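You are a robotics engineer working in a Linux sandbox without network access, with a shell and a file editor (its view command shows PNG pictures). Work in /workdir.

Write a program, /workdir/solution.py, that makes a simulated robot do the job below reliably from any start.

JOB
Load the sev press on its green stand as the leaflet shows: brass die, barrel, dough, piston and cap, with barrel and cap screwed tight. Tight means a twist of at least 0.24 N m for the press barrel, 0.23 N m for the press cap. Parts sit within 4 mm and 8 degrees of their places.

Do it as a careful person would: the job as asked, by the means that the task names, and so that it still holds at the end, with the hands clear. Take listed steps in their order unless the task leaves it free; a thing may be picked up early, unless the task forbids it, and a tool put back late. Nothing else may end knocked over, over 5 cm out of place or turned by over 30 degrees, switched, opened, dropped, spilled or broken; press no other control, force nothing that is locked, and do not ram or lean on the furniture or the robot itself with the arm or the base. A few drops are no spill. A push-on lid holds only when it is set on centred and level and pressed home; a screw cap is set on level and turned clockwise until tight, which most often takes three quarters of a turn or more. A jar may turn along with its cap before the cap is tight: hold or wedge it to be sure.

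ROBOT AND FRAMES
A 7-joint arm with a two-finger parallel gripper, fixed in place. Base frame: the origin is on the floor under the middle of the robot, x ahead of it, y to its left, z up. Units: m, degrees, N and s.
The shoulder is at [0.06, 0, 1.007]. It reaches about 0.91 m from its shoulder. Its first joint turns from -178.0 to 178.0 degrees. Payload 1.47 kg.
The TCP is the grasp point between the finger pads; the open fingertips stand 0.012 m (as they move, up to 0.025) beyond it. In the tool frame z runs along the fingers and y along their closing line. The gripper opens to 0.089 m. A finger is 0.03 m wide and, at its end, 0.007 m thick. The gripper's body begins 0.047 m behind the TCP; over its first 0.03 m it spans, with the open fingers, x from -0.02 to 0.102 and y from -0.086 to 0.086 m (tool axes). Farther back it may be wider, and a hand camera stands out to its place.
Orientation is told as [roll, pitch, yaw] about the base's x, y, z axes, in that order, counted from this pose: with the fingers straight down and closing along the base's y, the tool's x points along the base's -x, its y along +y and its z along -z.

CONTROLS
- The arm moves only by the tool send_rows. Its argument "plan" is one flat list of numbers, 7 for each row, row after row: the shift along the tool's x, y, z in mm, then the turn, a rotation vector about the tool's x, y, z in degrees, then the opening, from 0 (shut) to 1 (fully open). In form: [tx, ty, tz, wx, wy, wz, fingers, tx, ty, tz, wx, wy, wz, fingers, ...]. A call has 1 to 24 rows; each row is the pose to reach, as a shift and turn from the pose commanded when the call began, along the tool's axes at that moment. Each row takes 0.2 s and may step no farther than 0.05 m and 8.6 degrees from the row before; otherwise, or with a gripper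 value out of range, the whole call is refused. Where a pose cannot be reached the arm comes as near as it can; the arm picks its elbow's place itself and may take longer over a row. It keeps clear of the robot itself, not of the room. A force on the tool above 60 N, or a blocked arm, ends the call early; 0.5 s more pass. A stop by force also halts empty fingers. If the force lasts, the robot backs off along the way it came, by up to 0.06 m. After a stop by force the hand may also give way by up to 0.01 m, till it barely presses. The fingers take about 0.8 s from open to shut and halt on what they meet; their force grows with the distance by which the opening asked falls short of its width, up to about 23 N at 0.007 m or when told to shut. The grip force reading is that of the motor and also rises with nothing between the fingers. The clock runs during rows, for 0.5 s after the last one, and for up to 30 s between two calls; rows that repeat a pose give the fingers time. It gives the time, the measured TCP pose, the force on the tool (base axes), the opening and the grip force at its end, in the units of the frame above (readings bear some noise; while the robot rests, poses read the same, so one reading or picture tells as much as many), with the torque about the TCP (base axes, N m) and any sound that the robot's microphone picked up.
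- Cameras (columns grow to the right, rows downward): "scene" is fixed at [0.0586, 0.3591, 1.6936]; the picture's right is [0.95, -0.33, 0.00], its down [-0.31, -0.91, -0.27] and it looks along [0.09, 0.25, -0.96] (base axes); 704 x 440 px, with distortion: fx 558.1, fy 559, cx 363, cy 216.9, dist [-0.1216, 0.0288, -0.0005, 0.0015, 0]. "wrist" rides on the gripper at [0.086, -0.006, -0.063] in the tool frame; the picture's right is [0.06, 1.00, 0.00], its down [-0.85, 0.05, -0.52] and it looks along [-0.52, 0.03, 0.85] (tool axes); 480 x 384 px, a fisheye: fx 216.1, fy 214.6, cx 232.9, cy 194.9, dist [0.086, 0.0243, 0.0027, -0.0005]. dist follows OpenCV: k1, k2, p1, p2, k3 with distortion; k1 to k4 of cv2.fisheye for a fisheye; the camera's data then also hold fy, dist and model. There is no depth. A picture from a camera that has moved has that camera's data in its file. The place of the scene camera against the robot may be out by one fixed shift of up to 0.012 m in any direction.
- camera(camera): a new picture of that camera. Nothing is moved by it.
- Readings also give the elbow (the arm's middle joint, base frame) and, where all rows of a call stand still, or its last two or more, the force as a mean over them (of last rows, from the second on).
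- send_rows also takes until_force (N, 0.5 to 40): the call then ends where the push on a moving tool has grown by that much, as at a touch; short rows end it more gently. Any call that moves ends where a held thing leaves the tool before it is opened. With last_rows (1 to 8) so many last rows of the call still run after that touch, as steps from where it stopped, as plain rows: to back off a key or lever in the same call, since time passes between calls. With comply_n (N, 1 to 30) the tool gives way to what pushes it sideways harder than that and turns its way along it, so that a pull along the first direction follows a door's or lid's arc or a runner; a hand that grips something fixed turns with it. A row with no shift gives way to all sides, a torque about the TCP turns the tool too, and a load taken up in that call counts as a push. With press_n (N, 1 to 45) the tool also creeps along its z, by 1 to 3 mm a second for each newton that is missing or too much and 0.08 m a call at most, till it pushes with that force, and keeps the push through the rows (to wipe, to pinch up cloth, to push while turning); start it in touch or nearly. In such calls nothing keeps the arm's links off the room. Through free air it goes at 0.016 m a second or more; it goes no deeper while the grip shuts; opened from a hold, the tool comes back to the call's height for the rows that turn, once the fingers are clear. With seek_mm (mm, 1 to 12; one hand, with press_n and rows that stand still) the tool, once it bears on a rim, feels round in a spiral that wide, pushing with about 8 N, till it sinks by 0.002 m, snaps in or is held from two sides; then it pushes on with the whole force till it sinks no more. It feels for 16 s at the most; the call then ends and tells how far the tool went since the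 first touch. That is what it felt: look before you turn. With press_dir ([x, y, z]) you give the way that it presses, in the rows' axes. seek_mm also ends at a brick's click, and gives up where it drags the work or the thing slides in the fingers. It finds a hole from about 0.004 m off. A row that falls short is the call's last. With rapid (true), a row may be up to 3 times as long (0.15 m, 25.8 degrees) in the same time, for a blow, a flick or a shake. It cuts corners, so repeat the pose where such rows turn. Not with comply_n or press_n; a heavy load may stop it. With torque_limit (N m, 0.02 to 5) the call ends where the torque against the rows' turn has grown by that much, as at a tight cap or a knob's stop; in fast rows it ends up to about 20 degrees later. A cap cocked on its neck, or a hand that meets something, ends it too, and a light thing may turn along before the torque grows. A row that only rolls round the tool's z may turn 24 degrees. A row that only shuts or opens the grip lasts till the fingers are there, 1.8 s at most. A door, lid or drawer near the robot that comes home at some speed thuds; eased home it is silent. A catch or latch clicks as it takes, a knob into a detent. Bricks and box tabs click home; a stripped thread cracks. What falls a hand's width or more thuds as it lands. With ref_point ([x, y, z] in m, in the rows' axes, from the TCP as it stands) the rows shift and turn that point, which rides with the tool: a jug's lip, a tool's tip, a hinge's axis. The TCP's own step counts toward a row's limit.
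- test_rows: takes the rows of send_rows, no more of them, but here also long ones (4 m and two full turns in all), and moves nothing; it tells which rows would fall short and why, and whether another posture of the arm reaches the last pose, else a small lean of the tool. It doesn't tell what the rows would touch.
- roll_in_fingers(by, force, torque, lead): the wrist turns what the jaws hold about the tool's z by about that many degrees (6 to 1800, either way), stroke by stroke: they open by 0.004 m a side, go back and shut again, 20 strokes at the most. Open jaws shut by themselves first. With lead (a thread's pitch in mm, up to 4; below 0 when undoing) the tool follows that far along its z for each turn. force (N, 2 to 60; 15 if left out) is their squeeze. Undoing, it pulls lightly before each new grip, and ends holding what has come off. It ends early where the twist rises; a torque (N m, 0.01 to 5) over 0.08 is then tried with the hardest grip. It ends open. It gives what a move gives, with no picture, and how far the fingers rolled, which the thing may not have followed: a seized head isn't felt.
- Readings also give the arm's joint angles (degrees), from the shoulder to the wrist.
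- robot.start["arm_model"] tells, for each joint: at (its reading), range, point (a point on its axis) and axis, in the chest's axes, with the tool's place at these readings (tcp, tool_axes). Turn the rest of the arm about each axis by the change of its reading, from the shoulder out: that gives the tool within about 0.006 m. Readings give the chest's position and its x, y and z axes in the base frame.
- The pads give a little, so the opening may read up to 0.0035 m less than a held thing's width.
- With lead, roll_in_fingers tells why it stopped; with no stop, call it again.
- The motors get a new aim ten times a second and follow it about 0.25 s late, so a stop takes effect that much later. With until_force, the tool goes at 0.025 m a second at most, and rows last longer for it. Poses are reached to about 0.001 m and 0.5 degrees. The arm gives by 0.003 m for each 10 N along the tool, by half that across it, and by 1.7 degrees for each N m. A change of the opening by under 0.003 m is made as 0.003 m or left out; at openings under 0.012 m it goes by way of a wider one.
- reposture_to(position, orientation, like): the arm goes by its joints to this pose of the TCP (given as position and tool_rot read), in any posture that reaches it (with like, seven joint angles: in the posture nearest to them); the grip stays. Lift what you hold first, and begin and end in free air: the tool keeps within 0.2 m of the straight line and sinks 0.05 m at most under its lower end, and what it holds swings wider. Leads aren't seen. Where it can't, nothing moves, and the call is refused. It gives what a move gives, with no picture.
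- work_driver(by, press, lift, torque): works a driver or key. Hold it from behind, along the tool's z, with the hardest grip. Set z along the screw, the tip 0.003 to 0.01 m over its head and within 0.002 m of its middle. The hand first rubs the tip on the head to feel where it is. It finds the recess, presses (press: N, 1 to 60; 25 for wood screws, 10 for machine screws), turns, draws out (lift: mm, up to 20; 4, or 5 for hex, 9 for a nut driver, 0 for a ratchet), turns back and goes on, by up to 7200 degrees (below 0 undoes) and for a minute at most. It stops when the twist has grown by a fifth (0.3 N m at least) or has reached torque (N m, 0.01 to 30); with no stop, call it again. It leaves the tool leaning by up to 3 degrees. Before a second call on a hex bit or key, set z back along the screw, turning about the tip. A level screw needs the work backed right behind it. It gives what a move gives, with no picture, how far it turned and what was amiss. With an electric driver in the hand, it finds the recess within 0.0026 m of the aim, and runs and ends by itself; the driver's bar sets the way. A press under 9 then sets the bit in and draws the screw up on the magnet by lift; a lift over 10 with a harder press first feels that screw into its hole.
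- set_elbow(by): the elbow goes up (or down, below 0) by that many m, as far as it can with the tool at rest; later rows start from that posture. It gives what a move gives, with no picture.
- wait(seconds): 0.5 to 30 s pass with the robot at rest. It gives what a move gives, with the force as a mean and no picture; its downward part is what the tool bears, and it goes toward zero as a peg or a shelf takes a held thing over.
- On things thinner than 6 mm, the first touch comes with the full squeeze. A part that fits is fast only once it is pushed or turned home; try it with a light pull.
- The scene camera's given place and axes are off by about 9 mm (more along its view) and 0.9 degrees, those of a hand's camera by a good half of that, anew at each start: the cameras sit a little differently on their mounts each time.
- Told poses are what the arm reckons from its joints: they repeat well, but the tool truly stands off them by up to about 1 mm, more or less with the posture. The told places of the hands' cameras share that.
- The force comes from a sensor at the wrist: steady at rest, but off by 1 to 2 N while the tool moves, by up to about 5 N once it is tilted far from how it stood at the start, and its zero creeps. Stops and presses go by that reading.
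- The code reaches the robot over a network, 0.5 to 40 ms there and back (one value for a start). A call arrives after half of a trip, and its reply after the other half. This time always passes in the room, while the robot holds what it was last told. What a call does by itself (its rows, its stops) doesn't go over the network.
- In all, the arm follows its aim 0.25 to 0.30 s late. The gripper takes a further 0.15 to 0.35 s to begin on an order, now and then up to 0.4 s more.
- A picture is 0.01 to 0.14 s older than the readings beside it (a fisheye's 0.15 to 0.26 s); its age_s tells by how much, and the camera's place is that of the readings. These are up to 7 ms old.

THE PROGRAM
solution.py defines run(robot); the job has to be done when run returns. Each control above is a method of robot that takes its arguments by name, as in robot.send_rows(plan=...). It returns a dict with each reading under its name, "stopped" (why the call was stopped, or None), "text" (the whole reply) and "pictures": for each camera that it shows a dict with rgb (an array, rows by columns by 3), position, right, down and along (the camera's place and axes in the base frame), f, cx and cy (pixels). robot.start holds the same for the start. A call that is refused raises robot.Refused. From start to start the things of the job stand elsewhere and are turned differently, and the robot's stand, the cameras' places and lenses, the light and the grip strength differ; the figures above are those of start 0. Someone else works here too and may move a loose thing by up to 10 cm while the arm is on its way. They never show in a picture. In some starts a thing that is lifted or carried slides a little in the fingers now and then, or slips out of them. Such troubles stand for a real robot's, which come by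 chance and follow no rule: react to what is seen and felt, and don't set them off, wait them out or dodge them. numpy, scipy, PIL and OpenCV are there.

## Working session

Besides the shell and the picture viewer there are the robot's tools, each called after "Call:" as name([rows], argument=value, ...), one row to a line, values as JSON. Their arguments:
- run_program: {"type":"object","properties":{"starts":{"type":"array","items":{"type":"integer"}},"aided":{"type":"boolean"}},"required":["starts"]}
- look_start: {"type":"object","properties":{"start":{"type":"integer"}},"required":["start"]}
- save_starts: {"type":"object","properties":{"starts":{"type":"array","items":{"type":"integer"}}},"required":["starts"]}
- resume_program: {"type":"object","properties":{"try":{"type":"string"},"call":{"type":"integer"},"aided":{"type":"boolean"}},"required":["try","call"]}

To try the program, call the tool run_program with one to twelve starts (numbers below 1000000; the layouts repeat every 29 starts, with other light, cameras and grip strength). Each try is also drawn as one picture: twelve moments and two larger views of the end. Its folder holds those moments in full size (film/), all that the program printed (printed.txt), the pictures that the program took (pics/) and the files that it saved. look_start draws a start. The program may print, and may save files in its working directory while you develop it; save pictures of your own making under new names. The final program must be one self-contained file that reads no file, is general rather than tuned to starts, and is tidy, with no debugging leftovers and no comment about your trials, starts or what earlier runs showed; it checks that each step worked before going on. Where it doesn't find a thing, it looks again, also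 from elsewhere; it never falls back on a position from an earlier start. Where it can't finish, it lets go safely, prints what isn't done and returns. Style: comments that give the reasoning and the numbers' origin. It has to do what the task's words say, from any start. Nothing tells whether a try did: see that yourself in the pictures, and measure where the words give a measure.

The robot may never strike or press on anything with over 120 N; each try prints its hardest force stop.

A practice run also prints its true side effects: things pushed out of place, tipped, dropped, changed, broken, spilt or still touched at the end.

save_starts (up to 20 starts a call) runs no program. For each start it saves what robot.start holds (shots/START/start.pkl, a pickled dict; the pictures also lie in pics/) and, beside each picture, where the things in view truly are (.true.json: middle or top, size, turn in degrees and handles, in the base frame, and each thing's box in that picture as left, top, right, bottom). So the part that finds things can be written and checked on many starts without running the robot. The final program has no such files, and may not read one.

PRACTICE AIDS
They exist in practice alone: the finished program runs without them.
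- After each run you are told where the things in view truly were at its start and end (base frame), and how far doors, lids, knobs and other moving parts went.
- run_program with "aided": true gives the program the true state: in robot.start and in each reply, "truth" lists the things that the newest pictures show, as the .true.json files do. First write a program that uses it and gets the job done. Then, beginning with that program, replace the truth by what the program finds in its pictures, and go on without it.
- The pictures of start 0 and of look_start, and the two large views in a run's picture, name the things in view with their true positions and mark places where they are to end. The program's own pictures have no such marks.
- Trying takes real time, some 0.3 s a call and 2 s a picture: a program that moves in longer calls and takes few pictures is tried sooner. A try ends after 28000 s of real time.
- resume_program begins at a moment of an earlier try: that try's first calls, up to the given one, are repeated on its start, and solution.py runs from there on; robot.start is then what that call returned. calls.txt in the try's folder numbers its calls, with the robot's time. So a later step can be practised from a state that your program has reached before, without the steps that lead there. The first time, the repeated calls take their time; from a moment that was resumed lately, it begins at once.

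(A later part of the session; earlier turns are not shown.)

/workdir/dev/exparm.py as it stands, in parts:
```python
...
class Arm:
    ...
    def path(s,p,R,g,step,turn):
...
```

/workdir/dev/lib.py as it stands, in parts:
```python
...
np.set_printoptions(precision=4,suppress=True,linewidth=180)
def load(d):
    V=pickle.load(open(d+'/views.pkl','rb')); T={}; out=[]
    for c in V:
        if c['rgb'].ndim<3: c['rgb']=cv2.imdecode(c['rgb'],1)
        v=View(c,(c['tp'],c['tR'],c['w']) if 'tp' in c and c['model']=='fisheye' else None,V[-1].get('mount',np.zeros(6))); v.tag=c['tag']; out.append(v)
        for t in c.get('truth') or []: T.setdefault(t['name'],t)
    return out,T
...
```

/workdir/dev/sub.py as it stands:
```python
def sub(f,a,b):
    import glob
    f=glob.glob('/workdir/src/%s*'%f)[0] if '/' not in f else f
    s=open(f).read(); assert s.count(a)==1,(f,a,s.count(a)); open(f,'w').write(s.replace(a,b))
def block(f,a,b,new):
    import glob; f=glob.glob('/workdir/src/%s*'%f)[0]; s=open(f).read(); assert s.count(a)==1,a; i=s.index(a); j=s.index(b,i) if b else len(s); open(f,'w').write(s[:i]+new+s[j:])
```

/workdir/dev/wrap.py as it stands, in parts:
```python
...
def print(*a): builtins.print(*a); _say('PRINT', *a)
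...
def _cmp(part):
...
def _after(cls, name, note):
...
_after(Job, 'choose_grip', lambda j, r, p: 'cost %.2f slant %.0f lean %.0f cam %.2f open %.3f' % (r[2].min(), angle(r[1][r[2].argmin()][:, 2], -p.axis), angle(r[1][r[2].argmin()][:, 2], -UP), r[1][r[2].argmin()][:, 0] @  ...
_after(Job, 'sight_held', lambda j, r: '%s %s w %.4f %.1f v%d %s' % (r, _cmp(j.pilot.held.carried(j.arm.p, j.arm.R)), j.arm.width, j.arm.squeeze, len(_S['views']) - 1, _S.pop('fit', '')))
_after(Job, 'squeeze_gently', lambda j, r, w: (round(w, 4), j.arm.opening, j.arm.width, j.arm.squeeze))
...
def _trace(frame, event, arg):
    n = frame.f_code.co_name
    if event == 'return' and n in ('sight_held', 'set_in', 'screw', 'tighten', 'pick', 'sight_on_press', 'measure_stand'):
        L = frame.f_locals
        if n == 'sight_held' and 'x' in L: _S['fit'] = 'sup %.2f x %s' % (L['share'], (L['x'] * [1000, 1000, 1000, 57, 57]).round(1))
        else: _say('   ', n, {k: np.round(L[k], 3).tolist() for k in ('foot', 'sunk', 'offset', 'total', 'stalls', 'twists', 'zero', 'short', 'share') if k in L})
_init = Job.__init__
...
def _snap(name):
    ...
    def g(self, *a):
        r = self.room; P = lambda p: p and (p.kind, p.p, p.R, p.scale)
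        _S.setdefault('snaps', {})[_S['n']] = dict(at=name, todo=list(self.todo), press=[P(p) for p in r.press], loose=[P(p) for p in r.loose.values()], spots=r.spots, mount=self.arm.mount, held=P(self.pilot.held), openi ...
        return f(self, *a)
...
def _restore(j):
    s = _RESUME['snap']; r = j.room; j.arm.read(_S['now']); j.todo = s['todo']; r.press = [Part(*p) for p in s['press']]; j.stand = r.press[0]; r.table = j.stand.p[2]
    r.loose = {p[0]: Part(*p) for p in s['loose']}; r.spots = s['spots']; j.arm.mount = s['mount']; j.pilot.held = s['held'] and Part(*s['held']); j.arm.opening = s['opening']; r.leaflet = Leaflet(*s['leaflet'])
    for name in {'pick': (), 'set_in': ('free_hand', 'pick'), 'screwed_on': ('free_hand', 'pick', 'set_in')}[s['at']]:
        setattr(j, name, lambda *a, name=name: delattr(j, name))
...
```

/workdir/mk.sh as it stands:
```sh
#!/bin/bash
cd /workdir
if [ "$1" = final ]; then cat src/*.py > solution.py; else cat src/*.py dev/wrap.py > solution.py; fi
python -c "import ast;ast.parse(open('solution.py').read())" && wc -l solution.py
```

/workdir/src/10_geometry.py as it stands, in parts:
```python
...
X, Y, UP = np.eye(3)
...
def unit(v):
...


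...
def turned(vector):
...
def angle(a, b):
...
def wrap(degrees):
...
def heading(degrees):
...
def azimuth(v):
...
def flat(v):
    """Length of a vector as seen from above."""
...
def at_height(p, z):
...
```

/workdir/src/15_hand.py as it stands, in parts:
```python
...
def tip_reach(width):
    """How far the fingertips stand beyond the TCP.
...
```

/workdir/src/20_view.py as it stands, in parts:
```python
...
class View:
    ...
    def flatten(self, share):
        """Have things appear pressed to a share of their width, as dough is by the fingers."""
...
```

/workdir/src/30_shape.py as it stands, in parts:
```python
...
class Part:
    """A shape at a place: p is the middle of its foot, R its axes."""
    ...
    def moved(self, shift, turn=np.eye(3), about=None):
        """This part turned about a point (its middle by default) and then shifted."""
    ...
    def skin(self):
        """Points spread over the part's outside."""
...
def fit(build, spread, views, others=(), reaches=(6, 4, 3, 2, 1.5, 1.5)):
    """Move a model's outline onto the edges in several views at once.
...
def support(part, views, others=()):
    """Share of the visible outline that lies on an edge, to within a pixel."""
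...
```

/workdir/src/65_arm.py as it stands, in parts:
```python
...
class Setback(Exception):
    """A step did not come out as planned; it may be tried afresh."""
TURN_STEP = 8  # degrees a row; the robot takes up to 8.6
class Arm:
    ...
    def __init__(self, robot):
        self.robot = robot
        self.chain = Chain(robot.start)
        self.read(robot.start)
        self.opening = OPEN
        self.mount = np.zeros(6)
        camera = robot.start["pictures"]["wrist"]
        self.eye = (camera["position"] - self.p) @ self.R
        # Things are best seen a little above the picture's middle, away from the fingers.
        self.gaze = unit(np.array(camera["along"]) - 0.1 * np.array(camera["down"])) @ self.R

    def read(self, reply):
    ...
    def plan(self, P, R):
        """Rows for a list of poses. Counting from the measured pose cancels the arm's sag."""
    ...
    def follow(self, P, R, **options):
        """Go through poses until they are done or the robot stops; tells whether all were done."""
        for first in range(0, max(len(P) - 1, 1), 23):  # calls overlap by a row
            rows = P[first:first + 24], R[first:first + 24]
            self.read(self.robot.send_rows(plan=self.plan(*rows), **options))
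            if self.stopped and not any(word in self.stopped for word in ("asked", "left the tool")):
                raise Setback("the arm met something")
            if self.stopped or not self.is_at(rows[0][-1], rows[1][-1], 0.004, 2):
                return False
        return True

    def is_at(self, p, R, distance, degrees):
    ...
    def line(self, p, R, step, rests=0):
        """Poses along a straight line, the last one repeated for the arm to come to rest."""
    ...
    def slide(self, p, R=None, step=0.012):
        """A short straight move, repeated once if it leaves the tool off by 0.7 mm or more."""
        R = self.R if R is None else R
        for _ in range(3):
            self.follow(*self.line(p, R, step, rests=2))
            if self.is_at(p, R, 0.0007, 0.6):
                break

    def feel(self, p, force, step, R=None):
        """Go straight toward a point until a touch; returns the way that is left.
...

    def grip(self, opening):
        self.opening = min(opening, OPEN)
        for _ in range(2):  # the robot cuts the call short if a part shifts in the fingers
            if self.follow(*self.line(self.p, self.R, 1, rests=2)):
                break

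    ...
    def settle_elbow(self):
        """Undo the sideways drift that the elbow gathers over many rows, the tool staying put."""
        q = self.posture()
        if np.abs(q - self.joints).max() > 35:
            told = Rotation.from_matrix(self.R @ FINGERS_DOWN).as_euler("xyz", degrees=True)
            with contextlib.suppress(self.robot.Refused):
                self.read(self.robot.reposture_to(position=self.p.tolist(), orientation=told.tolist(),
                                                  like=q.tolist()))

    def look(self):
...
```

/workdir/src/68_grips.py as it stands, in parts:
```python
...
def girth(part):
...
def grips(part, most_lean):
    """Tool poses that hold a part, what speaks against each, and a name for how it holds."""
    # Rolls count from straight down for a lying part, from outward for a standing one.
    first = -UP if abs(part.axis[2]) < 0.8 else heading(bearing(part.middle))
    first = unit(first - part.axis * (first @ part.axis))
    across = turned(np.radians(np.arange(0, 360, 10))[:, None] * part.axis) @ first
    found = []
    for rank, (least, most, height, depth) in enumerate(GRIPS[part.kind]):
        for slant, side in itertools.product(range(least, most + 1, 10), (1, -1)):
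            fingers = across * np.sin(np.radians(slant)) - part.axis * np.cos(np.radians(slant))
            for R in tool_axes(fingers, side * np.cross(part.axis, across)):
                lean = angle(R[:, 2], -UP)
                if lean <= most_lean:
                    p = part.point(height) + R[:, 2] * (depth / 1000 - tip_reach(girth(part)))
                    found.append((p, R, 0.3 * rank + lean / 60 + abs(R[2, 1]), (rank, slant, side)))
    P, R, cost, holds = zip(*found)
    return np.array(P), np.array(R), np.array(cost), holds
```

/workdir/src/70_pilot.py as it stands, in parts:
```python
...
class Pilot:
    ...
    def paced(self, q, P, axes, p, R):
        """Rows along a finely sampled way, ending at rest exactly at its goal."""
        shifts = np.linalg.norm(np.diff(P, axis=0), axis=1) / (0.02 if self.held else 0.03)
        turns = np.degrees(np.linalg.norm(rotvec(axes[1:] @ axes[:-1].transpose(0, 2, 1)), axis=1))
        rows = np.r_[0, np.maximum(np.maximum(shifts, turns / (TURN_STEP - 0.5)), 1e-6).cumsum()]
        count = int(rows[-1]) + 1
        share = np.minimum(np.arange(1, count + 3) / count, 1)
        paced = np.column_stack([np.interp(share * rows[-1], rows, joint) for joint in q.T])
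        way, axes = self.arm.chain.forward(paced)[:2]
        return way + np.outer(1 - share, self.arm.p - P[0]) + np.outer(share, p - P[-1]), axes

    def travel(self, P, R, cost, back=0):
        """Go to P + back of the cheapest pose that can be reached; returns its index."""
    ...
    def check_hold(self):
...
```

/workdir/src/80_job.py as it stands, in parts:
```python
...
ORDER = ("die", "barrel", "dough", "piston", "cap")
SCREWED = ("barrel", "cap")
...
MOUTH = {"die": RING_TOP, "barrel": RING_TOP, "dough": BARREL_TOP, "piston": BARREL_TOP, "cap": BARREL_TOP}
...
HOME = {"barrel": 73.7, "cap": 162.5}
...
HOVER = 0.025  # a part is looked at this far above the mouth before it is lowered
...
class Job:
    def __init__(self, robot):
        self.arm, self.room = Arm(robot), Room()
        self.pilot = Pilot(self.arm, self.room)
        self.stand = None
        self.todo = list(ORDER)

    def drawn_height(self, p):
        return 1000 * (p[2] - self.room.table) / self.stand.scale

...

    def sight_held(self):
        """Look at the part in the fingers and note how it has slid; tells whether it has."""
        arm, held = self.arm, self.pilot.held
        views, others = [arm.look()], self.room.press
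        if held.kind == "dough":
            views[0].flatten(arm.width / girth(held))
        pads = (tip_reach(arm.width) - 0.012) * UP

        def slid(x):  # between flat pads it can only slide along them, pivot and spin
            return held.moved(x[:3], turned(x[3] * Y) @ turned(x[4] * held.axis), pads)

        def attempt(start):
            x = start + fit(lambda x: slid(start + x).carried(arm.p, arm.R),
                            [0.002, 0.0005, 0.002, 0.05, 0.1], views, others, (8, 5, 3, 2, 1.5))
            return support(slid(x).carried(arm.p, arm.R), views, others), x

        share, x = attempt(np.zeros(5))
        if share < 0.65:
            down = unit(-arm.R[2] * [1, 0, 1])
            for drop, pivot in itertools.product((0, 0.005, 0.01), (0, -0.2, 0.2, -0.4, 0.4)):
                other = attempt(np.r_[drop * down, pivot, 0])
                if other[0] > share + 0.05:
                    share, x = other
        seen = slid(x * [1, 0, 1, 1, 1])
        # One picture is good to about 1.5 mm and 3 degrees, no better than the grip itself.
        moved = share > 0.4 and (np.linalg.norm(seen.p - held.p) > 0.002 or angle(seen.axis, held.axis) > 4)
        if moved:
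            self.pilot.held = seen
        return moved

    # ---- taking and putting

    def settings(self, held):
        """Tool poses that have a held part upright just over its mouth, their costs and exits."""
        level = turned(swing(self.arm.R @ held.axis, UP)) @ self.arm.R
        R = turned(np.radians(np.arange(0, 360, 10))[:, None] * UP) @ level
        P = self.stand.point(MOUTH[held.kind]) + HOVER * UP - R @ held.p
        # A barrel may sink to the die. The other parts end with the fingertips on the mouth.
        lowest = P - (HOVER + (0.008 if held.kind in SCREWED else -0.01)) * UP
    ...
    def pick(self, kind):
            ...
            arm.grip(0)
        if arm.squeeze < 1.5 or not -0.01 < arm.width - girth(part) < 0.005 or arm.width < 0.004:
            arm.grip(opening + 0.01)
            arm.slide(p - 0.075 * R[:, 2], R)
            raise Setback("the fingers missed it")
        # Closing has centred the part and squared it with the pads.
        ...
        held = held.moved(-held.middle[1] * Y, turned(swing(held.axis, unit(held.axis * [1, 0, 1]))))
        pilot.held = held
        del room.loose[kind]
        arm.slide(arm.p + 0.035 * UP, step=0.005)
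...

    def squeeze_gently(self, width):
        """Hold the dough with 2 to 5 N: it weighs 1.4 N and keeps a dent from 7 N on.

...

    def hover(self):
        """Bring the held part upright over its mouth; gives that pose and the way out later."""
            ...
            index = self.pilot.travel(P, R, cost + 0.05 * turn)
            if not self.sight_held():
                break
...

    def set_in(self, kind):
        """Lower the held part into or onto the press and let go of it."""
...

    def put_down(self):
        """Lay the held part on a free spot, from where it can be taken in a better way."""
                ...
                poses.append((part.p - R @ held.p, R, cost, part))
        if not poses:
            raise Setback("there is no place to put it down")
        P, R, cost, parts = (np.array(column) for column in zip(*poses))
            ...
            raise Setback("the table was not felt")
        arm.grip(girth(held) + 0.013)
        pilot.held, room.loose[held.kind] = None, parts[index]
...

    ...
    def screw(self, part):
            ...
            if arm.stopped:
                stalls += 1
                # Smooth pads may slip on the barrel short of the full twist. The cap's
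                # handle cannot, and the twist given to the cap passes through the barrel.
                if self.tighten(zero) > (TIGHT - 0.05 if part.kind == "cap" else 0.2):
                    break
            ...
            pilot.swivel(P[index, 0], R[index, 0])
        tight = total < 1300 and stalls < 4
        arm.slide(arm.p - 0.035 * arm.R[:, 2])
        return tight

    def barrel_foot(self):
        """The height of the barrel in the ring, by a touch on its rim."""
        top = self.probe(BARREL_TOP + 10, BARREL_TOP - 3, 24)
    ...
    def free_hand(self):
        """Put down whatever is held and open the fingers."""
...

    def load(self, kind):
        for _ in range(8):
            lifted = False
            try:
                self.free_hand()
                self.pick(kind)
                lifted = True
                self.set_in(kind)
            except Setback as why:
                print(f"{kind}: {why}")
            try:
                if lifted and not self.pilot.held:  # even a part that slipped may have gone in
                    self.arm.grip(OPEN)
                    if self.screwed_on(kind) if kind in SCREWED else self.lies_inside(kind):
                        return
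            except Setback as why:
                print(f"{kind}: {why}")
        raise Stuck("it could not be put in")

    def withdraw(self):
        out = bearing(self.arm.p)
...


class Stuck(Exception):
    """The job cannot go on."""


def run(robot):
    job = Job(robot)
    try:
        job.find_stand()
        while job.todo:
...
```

```bash
cd /workdir && mkdir -p bak && cp -r src bak/src1 && python - <<'E'
import sys; sys.path.insert(0,'dev')
from sub import *
sub('65','''

TURN_STEP''','''

class Stuck(Exception):
    """The job cannot go on."""


GUARD = 15     # N: well over the sensor's error with a load, far under what would do harm
TURN_STEP''')
block('80','class Stuck','def run','')
sub('65','''        self.mount = np.zeros(6)
''','''        self.mount = np.zeros(6)
        self.wary = False  # after one bump, all moves are slow and end at a touch
''')
block('65','        for first in range(0, max','            if self.stopped or not self.is_at','''        if self.wary:
            options.setdefault("until_force", GUARD)
        for first in range(0, max(len(P) - 1, 1), 23):  # calls overlap by a row
            rows = P[first:first + 24], R[first:first + 24]
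            self.read(self.robot.send_rows(plan=self.plan(*rows), **options))
            if self.stopped and not any(word in self.stopped for word in ("asked", "left the tool")):
                self.wary = True
                raise Setback("the arm met something")
''')
sub('65','''            self.follow(*self.line(p, R, step, rests=2))
            if self.is_at(p, R, 0.0007, 0.6):
                break
''','''            self.follow(*self.line(p, R, step, rests=2), until_force=GUARD)
            if "force" in self.stopped:
                self.wary = True
                raise Setback("the arm met something")
            if self.is_at(p, R, 0.0007, 0.6):
                break
''')
sub('65','repeated once if it','repeated if it')
sub('65','''    def grip(self''','''    def creep(self, p, R):
        """Lower a lightly held part in short moves until it rests on something.

        A stop by force would take so slack a grip for empty fingers and upset it.
        """
        self.grip(self.opening)
        carried = self.force[2]
        for point in self.line(p, R, 0.004)[0]:
            self.follow(*self.line(point, R, 0.003, rests=3))
            if self.force[2] - carried > 1.3:
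                break
        return np.linalg.norm(p - self.p)

    def grip(self''')
sub('65','if np.abs(q - self.joints).max() > 35:','if np.abs(q - self.joints).max() > 35 and self.R[2, 2] < -0.5:')
sub('68','''                    found.append((p, R, 0.3 * rank + lean / 60 + abs(R[2, 1]), (rank, slant, side)))''','''                    # From the handle's side the camera cannot see where the cap's rim is.
                    blind = part.kind == "cap" and R[:, 0] @ part.axis > 0
                    cost = 0.3 * rank + lean / 60 + abs(R[2, 1]) + blind
                    found.append((p, R, cost, (rank, slant, side)))''')
sub('80','''        self.todo = list(ORDER)
''','''        self.todo = list(ORDER)
        self.taken = None       # the held part as it lay before it was lifted
        self.first_sight = None  # how far off and how clearly the camera saw it then
''')
block('80','    def sight_held','    # ---- taking','''    def sight_held(self, least_share=0):
        """The part in the fingers as the camera sees it, and the support for that.

        If its outline is borne out less than `least_share`, larger slides are tried.
        """
        arm, held = self.arm, self.pilot.held
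        views, others = [arm.look()], self.room.press
        if held.kind == "dough":
            views[0].flatten(arm.width / girth(held))
        pads = (tip_reach(arm.width) - 0.012) * UP

        def slid(x):  # between flat pads it can only slide along them, pivot and spin
            return held.moved(x[:3], turned(x[3] * Y) @ turned(x[4] * held.axis), pads)

        def attempt(start):
            x = start + fit(lambda x: slid(start + x).carried(arm.p, arm.R),
                            [0.002, 0.0005, 0.002, 0.03, 0.1], views, others, (8, 5, 3, 2, 1.5))
            return slid(x), support(slid(x).carried(arm.p, arm.R), views, others)

        best = attempt(np.zeros(5))
        if best[1] < least_share:
            down = unit(-arm.R[2] * [1, 0, 1])
            starts = itertools.product((0, 0.004, 0.008, 0.012), (0, -0.15, 0.15, -0.35, 0.35))
            other = max((attempt(np.r_[drop * down, pivot, 0]) for drop, pivot in starts),
                        key=lambda pair: pair[1] - angle(pair[0].axis, held.axis) / 200)
            if other[1] > best[1] + 0.08:
                return other
        return best

    def has_slid(self):
        """Look whether the held part has moved in the fingers, and if so note where it is."""
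        held, (bias, share) = self.pilot.held, self.first_sight
        seen, share = self.sight_held(share - 0.1)
        seen = seen.moved(-bias)
        # One picture is good to about 1.5 mm and 4 degrees.
        slid = share > 0.4 and (np.linalg.norm(seen.p - held.p) > 0.0015 or angle(seen.axis, held.axis) > 4)
        if slid:
            self.pilot.held = seen
        return slid

''')
block('80','        pilot.held = held\n','    def squeeze_gently','''        pilot.held, self.taken = held, part
        del room.loose[kind]
        # Just now its place is well known, so a small difference is the camera's own error.
        seen, share = self.sight_held()
        bias = seen.p - held.p
        self.first_sight = (bias, share) if np.linalg.norm(bias) < 0.004 and share > 0.45 else (0 * UP, 0.8)
        lift = 0.035 * UP
        if 0.03 < flat(part.skin() - self.stand.p).min() < 0.055:  # it lies under the stand's legs
            lift += 0.015 * heading(azimuth(part.middle - self.stand.p))
        arm.slide(arm.p + lift, step=0.005)
        pilot.check_hold()

''')
sub('80','if not self.sight_held():','if not self.has_slid():')
block('80','    def set_in','    def put_down','''    def lower(self, p, R):
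        """Lower the held part toward a pose until it touches; returns the way that is left."""
        if self.pilot.held.kind == "dough":
            return self.arm.creep(p, R)
        return self.arm.feel(p, 3, 0.001, R)

    def set_in(self, kind):
        """Lower the held part into or onto the press and let go of it."""
        arm, pilot = self.arm, self.pilot
        # The die is let go on the ring, and a barrel's thread may catch right at its top.
        enough = MOUTH[kind] + {"die": 9, "barrel": 4, "cap": -1.5}.get(kind, -5)
        # The pads fix where a part is across them, so the search reaches farther along them.
        offsets = sorted(itertools.product(range(-4, 5), (0, 1, -1)), key=lambda o: np.hypot(o[0], 1.9 * o[1]))
        sunk = 0
        for along, across in [(0, 0)] + offsets[:21]:
            above, R, way_out = self.hover()
            above = above + 0.0015 * (along * np.cross(R[:, 1], UP) + across * R[:, 1])
            if kind in SCREWED:  # past where the thread catches
                depth = HOVER + 0.011
            else:  # open fingers would wedge in the mouth, so their lowest corner stops over it
                corner = above[2] + tip_reach(arm.width) * R[2, 2] - 0.0155 * abs(R[2, 0])
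                depth = corner - self.stand.point(MOUTH[kind] + 1)[2]
            arm.slide(above - (HOVER - 0.008) * UP, R)
            self.lower(above - depth * UP, R)
            pilot.check_hold()
            foot = self.drawn_height(pilot.held.carried(arm.p, arm.R).p)
            missed = kind in SCREWED and foot < HOME[kind] + 2
            sunk += missed
            if foot < enough and (not missed or sunk == 2):
                break
            arm.slide(above, R, step=0.005)
        else:
            raise Setback("it would not go in")
        arm.grip(girth(pilot.held) + (0.02 if kind in SCREWED else 0.012))
        pilot.held = None
        arm.slide(arm.p + way_out if kind in SCREWED else at_height(arm.p, above[2]), R, step=0.008)

''')
block('80','        if not poses:\n','        arm.grip(girth(held) + 0.013)','''        R = self.taken.R @ held.R.T  # as a last resort it goes back where it was
        poses.append((self.taken.p - R @ held.p, R, 6, self.taken))
        P, R, cost, parts = (np.array(column) for column in zip(*poses))
        index = pilot.travel(P, R, cost + pilot.cost(P, R, 0.06 * UP), 0.06 * UP)
        arm.slide(P[index] + 0.015 * UP, R[index])
        if self.lower(P[index] - 0.01 * UP, R[index]) < 0.002:
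            raise Setback("the table was not felt")
''')
block('80','    def load','    def withdraw','''    def load(self, kind):
        """Get one part into its place, starting over after each setback."""
        finish = self.screwed_on if kind in SCREWED else self.lies_inside
        delivered = False  # whether it may be in the press; even one that slipped may be
        for _ in range(14):
            try:
                self.free_hand()
                if delivered and finish(kind):
                    return
                delivered = False
                self.pick(kind)
                delivered = True
                self.set_in(kind)
            except Setback as why:
                print(f"{kind}: {why}")
                delivered &= self.pilot.held is None
        raise Stuck("it could not be put in")

''')
sub('80','''        tight = total < 1300 and stalls < 4
        arm.slide(arm.p - 0.035 * arm.R[:, 2])
        return tight
''','''        arm.slide(arm.p - 0.035 * arm.R[:, 2])
        if stalls == 4:
            raise Stuck("it binds, but does not take the full twist")
        return total < 1300
''')
sub('80','''                stalls += 1
                # Smooth''','''                # Smooth''')
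sub('80','''0.2):
                    break
''','''0.2):
                    break
                stalls += 1
''')
sub('dev/wrap.py',"_after(Job, 'sight_held', lambda j, r: '%s %s w %.4f %.1f v%d %s' % (r, _cmp(j.pilot.held.carried(j.arm.p, j.arm.R)), j.arm.width, j.arm.squeeze, len(_S['views']) - 1, _S.pop('fit', '')))",
"""_after(Job, 'has_slid', lambda j, r: '%s %s w %.4f %.1f v%d %s' % (r, _cmp(j.pilot.held.carried(j.arm.p, j.arm.R)), j.arm.width, j.arm.squeeze, len(_S['views']) - 1, _S.pop('fit', '')))
_after(Job, 'pick', lambda j, r, k: 'w %.4f %.1f v%d %s' % (j.arm.width, j.arm.squeeze, len(_S['views']) - 1, _S.pop('fit', '')))""")
sub('dev/wrap.py',"""if n == 'sight_held' and 'x' in L: _S['fit'] = 'sup %.2f x %s' % (L['share'], (L['x'] * [1000, 1000, 1000, 57, 57]).round(1))""","""if n == 'sight_held': _S['fit'] = 'sup %.2f d %s %.1f%s' % (arg[1], (1000 * (arg[0].p - L['held'].p)).round(1), angle(arg[0].axis, L['held'].axis), ' multi' * ('other' in L))""")
sub('dev/wrap.py',"'offset', ","'along', 'across', ")
sub('dev/wrap.py',"opening=self.arm.opening,","opening=self.arm.opening, pose=(self.arm.p, self.arm.R, self.arm.width), taken=P(self.taken), first=self.first_sight,")
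sub('dev/wrap.py',"j.arm.opening = s['opening'];","j.arm.opening = s['opening']; j.taken = s.get('taken') and Part(*s['taken']); j.first_sight = s.get('first');")
sub('dev/wrap.py',"'screwed_on': ('free_hand', 'pick', 'set_in')","'screwed_on': ('pick', 'set_in')")
E
./mk.sh
```

```text
1689 solution.py
```

Call:
run_program(starts=[5,6,11,12,13,14,15,17], aided=true)

```text
start 5: the program ran to its end; ended at 672 s after 398 calls; force stops 0; side effects: none; picture: runs/023_start5/film.png
truly, at the start (base frame, m): brass sev die middle [0.571, 0.237, 0.762], turned -38.0 degrees; gram flour dough middle [0.386, 0.187, 0.777], turned 81.0 degrees; press piston middle [0.378, 0.056, 0.758], turned 108.0 degrees; press barrel middle [0.711, -0.005, 0.769], turned -11.0 degrees; press cap middle [0.492, 0.028, 0.764], turned 116.0 degrees; dough saucer middle [0.389, -0.078, 0.746], turned -10.0 degrees
truly, at the end (base frame, m): press piston middle [0.575, 0.031, 0.908], turned 107.0 degrees; press barrel middle [0.575, 0.031, 0.874], turned 51.0 degrees; press cap middle [0.905, 0.348, 0.761], turned -32.0 degrees; steel gathiya die middle [0.483, 0.264, 0.762], turned -18.0 degrees; die rest middle [0.528, 0.249, 0.751], turned -108.0 degrees; peanut chikki bar middle [0.514, 0.347, 0.75], turned -107.0 degrees; dough saucer middle [0.389, -0.078, 0.746], turned -10.0 degrees
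truly, parts that move: teal mailer right lid wing turns from 90 (shut) to 0 (open) degrees: 0 at the start, 0 to 0 on the way, 0 at the end; teal mailer tuck flap turns from 90 (shut) to 0 (open) degrees: -0 at the start, -0 to -0 on the way, -0 at the end; teal mailer right back ear turns from 90 (shut) to 0 (open) degrees: 0 at the start, 0 to 0 on the way, 0 at the end; teal mailer lid turns from 90 (shut) to 0 (open) degrees: -0 at the start, -0 to -0 on the way, -0 at the end; teal mailer right inner wall turns from 90 (shut) to 0 (open) degrees: 0 at the start, 0 to 0 on the way, 0 at the end; teal mailer back wall turns from 90 (shut) to 0 (open) degrees: -0 at the start, -0 to -0 on the way, -0 at the end; teal mailer right wall top turns from 90 (shut) to 0 (open) degrees: 0 at the start, 0 to 0 on the way, 0 at the end; teal mailer left lid wing turns from 90 (shut) to 0 (open) degrees: 0 at the start, 0 to 0 on the way, 0 at the end
die: done
barrel: done
dough: done
piston: done
cap: no clear way was found
cap: no clear way was found
cap: no clear way was found
cap: no clear way was found
cap: no clear way was found
cap: no clear way was found
cap: no clear way was found
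cap: no clear way was found
cap: no clear way was found
cap: no clear way was found
cap: no clear way was found
cap: no clear way was found
cap: no clear way was found
Stopped at the cap: it could not be put in. Not done: cap.

start 6: the program ran to its end; ended at 638 s after 349 calls; force stops 0; side effects: none; picture: runs/023_start6/film.png
truly, at the start (base frame, m): brass sev die middle [0.289, 0.705, 0.776], turned 65.0 degrees; gram flour dough middle [0.388, 0.615, 0.789], turned 165.0 degrees; press piston middle [0.411, 0.462, 0.768], turned -55.0 degrees; press barrel middle [0.598, 0.466, 0.779], turned 79.0 degrees; press cap middle [0.311, 0.52, 0.771], turned 159.0 degrees; dough saucer middle [0.445, 0.328, 0.757], turned 77.0 degrees
truly, at the end (base frame, m): press barrel middle [0.434, 0.55, 0.877], turned -73.0 degrees; press cap middle [0.434, 0.55, 0.963], turned -110.0 degrees; dough saucer middle [0.445, 0.328, 0.757], turned 77.0 degrees; steel gathiya die middle [0.232, 0.636, 0.776], turned 52.0 degrees
truly, parts that move: teal mailer right lid wing turns from 90 (shut) to 0 (open) degrees: 0 at the start, 0 to 0 on the way, 0 at the end; teal mailer tuck flap turns from 90 (shut) to 0 (open) degrees: -0 at the start, -0 to -0 on the way, -0 at the end; teal mailer right back ear turns from 90 (shut) to 0 (open) degrees: 0 at the start, 0 to 0 on the way, 0 at the end; teal mailer lid turns from 90 (shut) to 0 (open) degrees: -0 at the start, -0 to -0 on the way, -0 at the end; teal mailer right inner wall turns from 90 (shut) to 0 (open) degrees: 0 at the start, 0 to 0 on the way, 0 at the end; teal mailer right wall top turns from 90 (shut) to 0 (open) degrees: 0 at the start, 0 to 0 on the way, 0 at the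 end; teal mailer back wall turns from 90 (shut) to 0 (open) degrees: -0 at the start, -0 to -0 on the way, -0 at the end
die: done
barrel: done
dough: done
piston: done
cap: done

start 11: the program ran to its end; ended at 614 s after 333 calls; force stops 0; side effects: none; picture: runs/023_start11/film.png
truly, at the start (base frame, m): brass sev die middle [0.244, 0.665, 0.762], turned 55.0 degrees; gram flour dough middle [0.457, 0.397, 0.775], turned -44.0 degrees; press piston middle [0.497, 0.473, 0.756], turned -89.0 degrees; press barrel middle [0.56, 0.511, 0.767], turned -34.0 degrees; press cap middle [0.309, 0.405, 0.759], turned -47.0 degrees; dough saucer middle [0.36, 0.298, 0.744], turned -12.0 degrees
truly, at the end (base frame, m): press barrel middle [0.41, 0.525, 0.872], turned 144.0 degrees; press cap middle [0.41, 0.525, 0.963], turned -127.0 degrees; dough saucer middle [0.36, 0.298, 0.744], turned -12.0 degrees; steel gathiya die middle [0.172, 0.594, 0.762], turned 45.0 degrees
truly, parts that move: teal mailer right front ear turns from 90 (shut) to 0 (open) degrees: -0 at the start, -0 to -0 on the way, -0 at the end; teal mailer right inner wall turns from 90 (shut) to 0 (open) degrees: 0 at the start, 0 to 0 on the way, 0 at the end; teal mailer front wall turns from 90 (shut) to 0 (open) degrees: 0 at the start, 0 to 0 on the way, 0 at the end; teal mailer right wall top turns from 90 (shut) to 0 (open) degrees: 0 at the start, 0 to 0 on the way, 0 at the end; teal mailer right outer wall turns from 90 (shut) to 0 (open) degrees: -0 at the start, -0 to -0 on the way, -0 at the end; teal mailer right back ear turns from 90 (shut) to 0 (open) degrees: 0 at the start, 0 to 0 on the way, 0 at the end
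die: done
barrel: done
dough: done
piston: done
cap: done

start 12: the program ran to its end; ended at 875 s after 493 calls; force stops 0; side effects: none; picture: runs/023_start12/film.png
truly, at the start (base frame, m): brass sev die middle [0.216, 0.681, 0.775], turned -140.0 degrees; gram flour dough middle [0.329, 0.523, 0.787], turned 6.0 degrees; press piston middle [0.037, 0.661, 0.77], turned 34.0 degrees; press barrel middle [0.192, 0.443, 0.78], turned 32.0 degrees; press cap middle [0.182, 0.54, 0.773], turned -68.0 degrees; steel gathiya die middle [0.156, 0.624, 0.775], turned 43.0 degrees; die rest middle [0.188, 0.654, 0.764], turned -47.0 degrees; dough saucer middle [0.346, 0.405, 0.758], turned 91.0 degrees
truly, at the end (base frame, m): press barrel middle [0.319, 0.622, 0.878], turned 178.0 degrees; press cap middle [0.319, 0.622, 0.965], turned -117.0 degrees; dough saucer middle [0.346, 0.405, 0.758], turned 91.0 degrees; steel gathiya die middle [0.156, 0.624, 0.775], turned 43.0 degrees; die rest middle [0.188, 0.654, 0.764], turned -47.0 degrees
truly, parts that move: teal mailer right lid wing turns from 90 (shut) to 0 (open) degrees: 0 at the start, 0 to 0 on the way, 0 at the end; teal mailer tuck flap turns from 90 (shut) to 0 (open) degrees: -0 at the start, -0 to -0 on the way, -0 at the end; teal mailer right back ear turns from 90 (shut) to 0 (open) degrees: 0 at the start, 0 to 0 on the way, 0 at the end; teal mailer lid turns from 90 (shut) to 0 (open) degrees: -0 at the start, -0 to -0 on the way, -0 at the end; teal mailer right inner wall turns from 90 (shut) to 0 (open) degrees: 0 at the start, 0 to 0 on the way, 0 at the end; teal mailer right wall top turns from 90 (shut) to 0 (open) degrees: 0 at the start, 0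 to 0 on the way, 0 at the end; teal mailer right outer wall turns from 90 (shut) to 0 (open) degrees: -0 at the start, -0 to -0 on the way, -0 at the end; teal mailer back wall turns from 90 (shut) to 0 (open) degrees: -0 at the start, -0 to -0 on the way, -0 at the end
die: done
barrel: done
dough: done
piston: the fingers missed it
piston: it slipped out of the fingers
piston: done
cap: done

start 13: the program ran to its end; ended at 650 s after 381 calls; force stops 0; side effects: none; picture: runs/023_start13/film.png
truly, at the start (base frame, m): brass sev die middle [0.371, 0.702, 0.768], turned -132.0 degrees; gram flour dough middle [0.372, 0.619, 0.776], turned -168.0 degrees; press piston middle [0.295, 0.336, 0.759], turned 125.0 degrees; press barrel middle [0.319, 0.522, 0.769], turned -92.0 degrees; press cap middle [0.516, 0.401, 0.762], turned 85.0 degrees; dough saucer middle [0.388, 0.34, 0.749], turned 96.0 degrees; steel gathiya die middle [0.295, 0.65, 0.768], turned 37.0 degrees; die rest middle [0.331, 0.678, 0.755], turned -53.0 degrees; peanut chikki bar middle [0.193, 0.693, 0.753], turned -37.0 degrees; leaflet middle [0.593, 0.681, 0.878], turned -50.0 degrees
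truly, at the end (base frame, m): press barrel middle [0.407, 0.496, 0.861], turned 48.0 degrees; press cap middle [0.407, 0.496, 0.941], turned -8.0 degrees; dough saucer middle [0.388, 0.34, 0.749], turned 96.0 degrees
truly, parts that move: teal mailer right inner wall turns from 90 (shut) to 0 (open) degrees: 0 at the start, 0 to 0 on the way, 0 at the end; teal mailer right outer wall turns from 90 (shut) to 0 (open) degrees: -0 at the start, -0 to -0 on the way, -0 at the end; teal mailer right front ear turns from 90 (shut) to 0 (open) degrees: -0 at the start, -0 to -0 on the way, -0 at the end; teal mailer right wall top turns from 90 (shut) to 0 (open) degrees: 0 at the start, 0 to 0 on the way, 0 at the end; teal mailer right back ear turns from 90 (shut) to 0 (open) degrees: 0 at the start, 0 to 0 on the way, 0 at the end
die: done
barrel: done
dough: done
piston: done
cap: done

start 14: the program ran to its end; ended at 877 s after 509 calls; force stops 0; side effects: none; picture: runs/023_start14/film.png
truly, at the start (base frame, m): 
truly, at the end (base frame, m): 
die: it slipped out of the fingers
die: done
barrel: done
dough: done
piston: done
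cap: done

start 15: the program ran to its end; ended at 728 s after 410 calls; force stops 0; side effects: none; picture: runs/023_start15/film.png
truly, at the start (base frame, m): brass sev die middle [0.735, 0.252, 0.769], turned 176.0 degrees; gram flour dough middle [0.614, 0.061, 0.782], turned -156.0 degrees; press piston middle [0.648, -0.083, 0.762], turned -38.0 degrees; press barrel middle [0.742, -0.028, 0.772], turned -37.0 degrees; press cap middle [0.783, 0.142, 0.765], turned 168.0 degrees; dough saucer middle [0.5, -0.01, 0.75], turned -20.0 degrees; steel gathiya die middle [0.64, 0.259, 0.769], turned -5.0 degrees; die rest middle [0.687, 0.255, 0.756], turned -95.0 degrees
truly, at the end (base frame, m): press barrel middle [0.682, 0.106, 0.871], turned -25.0 degrees; press cap middle [0.682, 0.106, 0.958], turned 18.0 degrees; dough saucer middle [0.5, -0.01, 0.75], turned -20.0 degrees; steel gathiya die middle [0.64, 0.259, 0.769], turned -5.0 degrees
truly, parts that move: teal mailer right inner wall turns from 90 (shut) to 0 (open) degrees: 0 at the start, 0 to 0 on the way, 0 at the end; teal mailer right front ear turns from 90 (shut) to 0 (open) degrees: -0 at the start, -0 to -0 on the way, -0 at the end; teal mailer right outer wall turns from 90 (shut) to 0 (open) degrees: -0 at the start, -0 to -0 on the way, -0 at the end; teal mailer right wall top turns from 90 (shut) to 0 (open) degrees: 0 at the start, 0 to 0 on the way, 0 at the end; teal mailer right back ear turns from 90 (shut) to 0 (open) degrees: 0 at the start, 0 to 0 on the way, 0 at the end
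die: done
barrel: done
dough: it slipped out of the fingers
dough: done
piston: it slipped out of the fingers
piston: done
cap: done

start 17: the program ran to its end; ended at 669 s after 378 calls; force stops 0; side effects: none; picture: runs/023_start17/film.png
truly, at the start (base frame, m): brass sev die middle [0.515, 0.417, 0.762], turned 19.0 degrees; gram flour dough middle [0.358, 0.415, 0.776], turned 163.0 degrees; press piston middle [0.436, 0.153, 0.757], turned 106.0 degrees; press barrel middle [0.537, 0.12, 0.769], turned -32.0 degrees; press cap middle [0.411, 0.256, 0.761], turned 168.0 degrees; dough saucer middle [0.461, 0.041, 0.745], turned 154.0 degrees
truly, at the end (base frame, m): press barrel middle [0.556, 0.21, 0.873], turned 100.0 degrees; press cap middle [0.556, 0.21, 0.964], turned 112.0 degrees; dough saucer middle [0.461, 0.041, 0.745], turned 154.0 degrees; steel gathiya die middle [0.433, 0.381, 0.762], turned 25.0 degrees; die rest middle [0.474, 0.401, 0.751], turned -65.0 degrees
truly, parts that move: teal mailer right lid wing turns from 90 (shut) to 0 (open) degrees: 0 at the start, 0 to 0 on the way, 0 at the end; teal mailer right inner wall turns from 90 (shut) to 0 (open) degrees: 0 at the start, 0 to 0 on the way, 0 at the end; teal mailer right wall top turns from 90 (shut) to 0 (open) degrees: 0 at the start, 0 to 0 on the way, 0 at the end; teal mailer right outer wall turns from 90 (shut) to 0 (open) degrees: -0 at the start, -0 to -0 on the way, -0 at the end; teal mailer tuck flap turns from 90 (shut) to 0 (open) degrees: -0 at the start, -0 to -0 on the way, -0 at the end; teal mailer lid turns from 90 (shut) to 0 (open) degrees: -0 at the start, -0 to -0 on the way, -0 at the end; teal mailer back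 wall turns from 90 (shut) to 0 (open) degrees: -0 at the start, -0 to -0 on the way, -0 at the end; teal mailer right back ear turns from 90 (shut) to 0 (open) degrees: 0 at the start, 0 to 0 on the way, 0 at the end
die: done
barrel: done
dough: done
piston: done
cap: done
```

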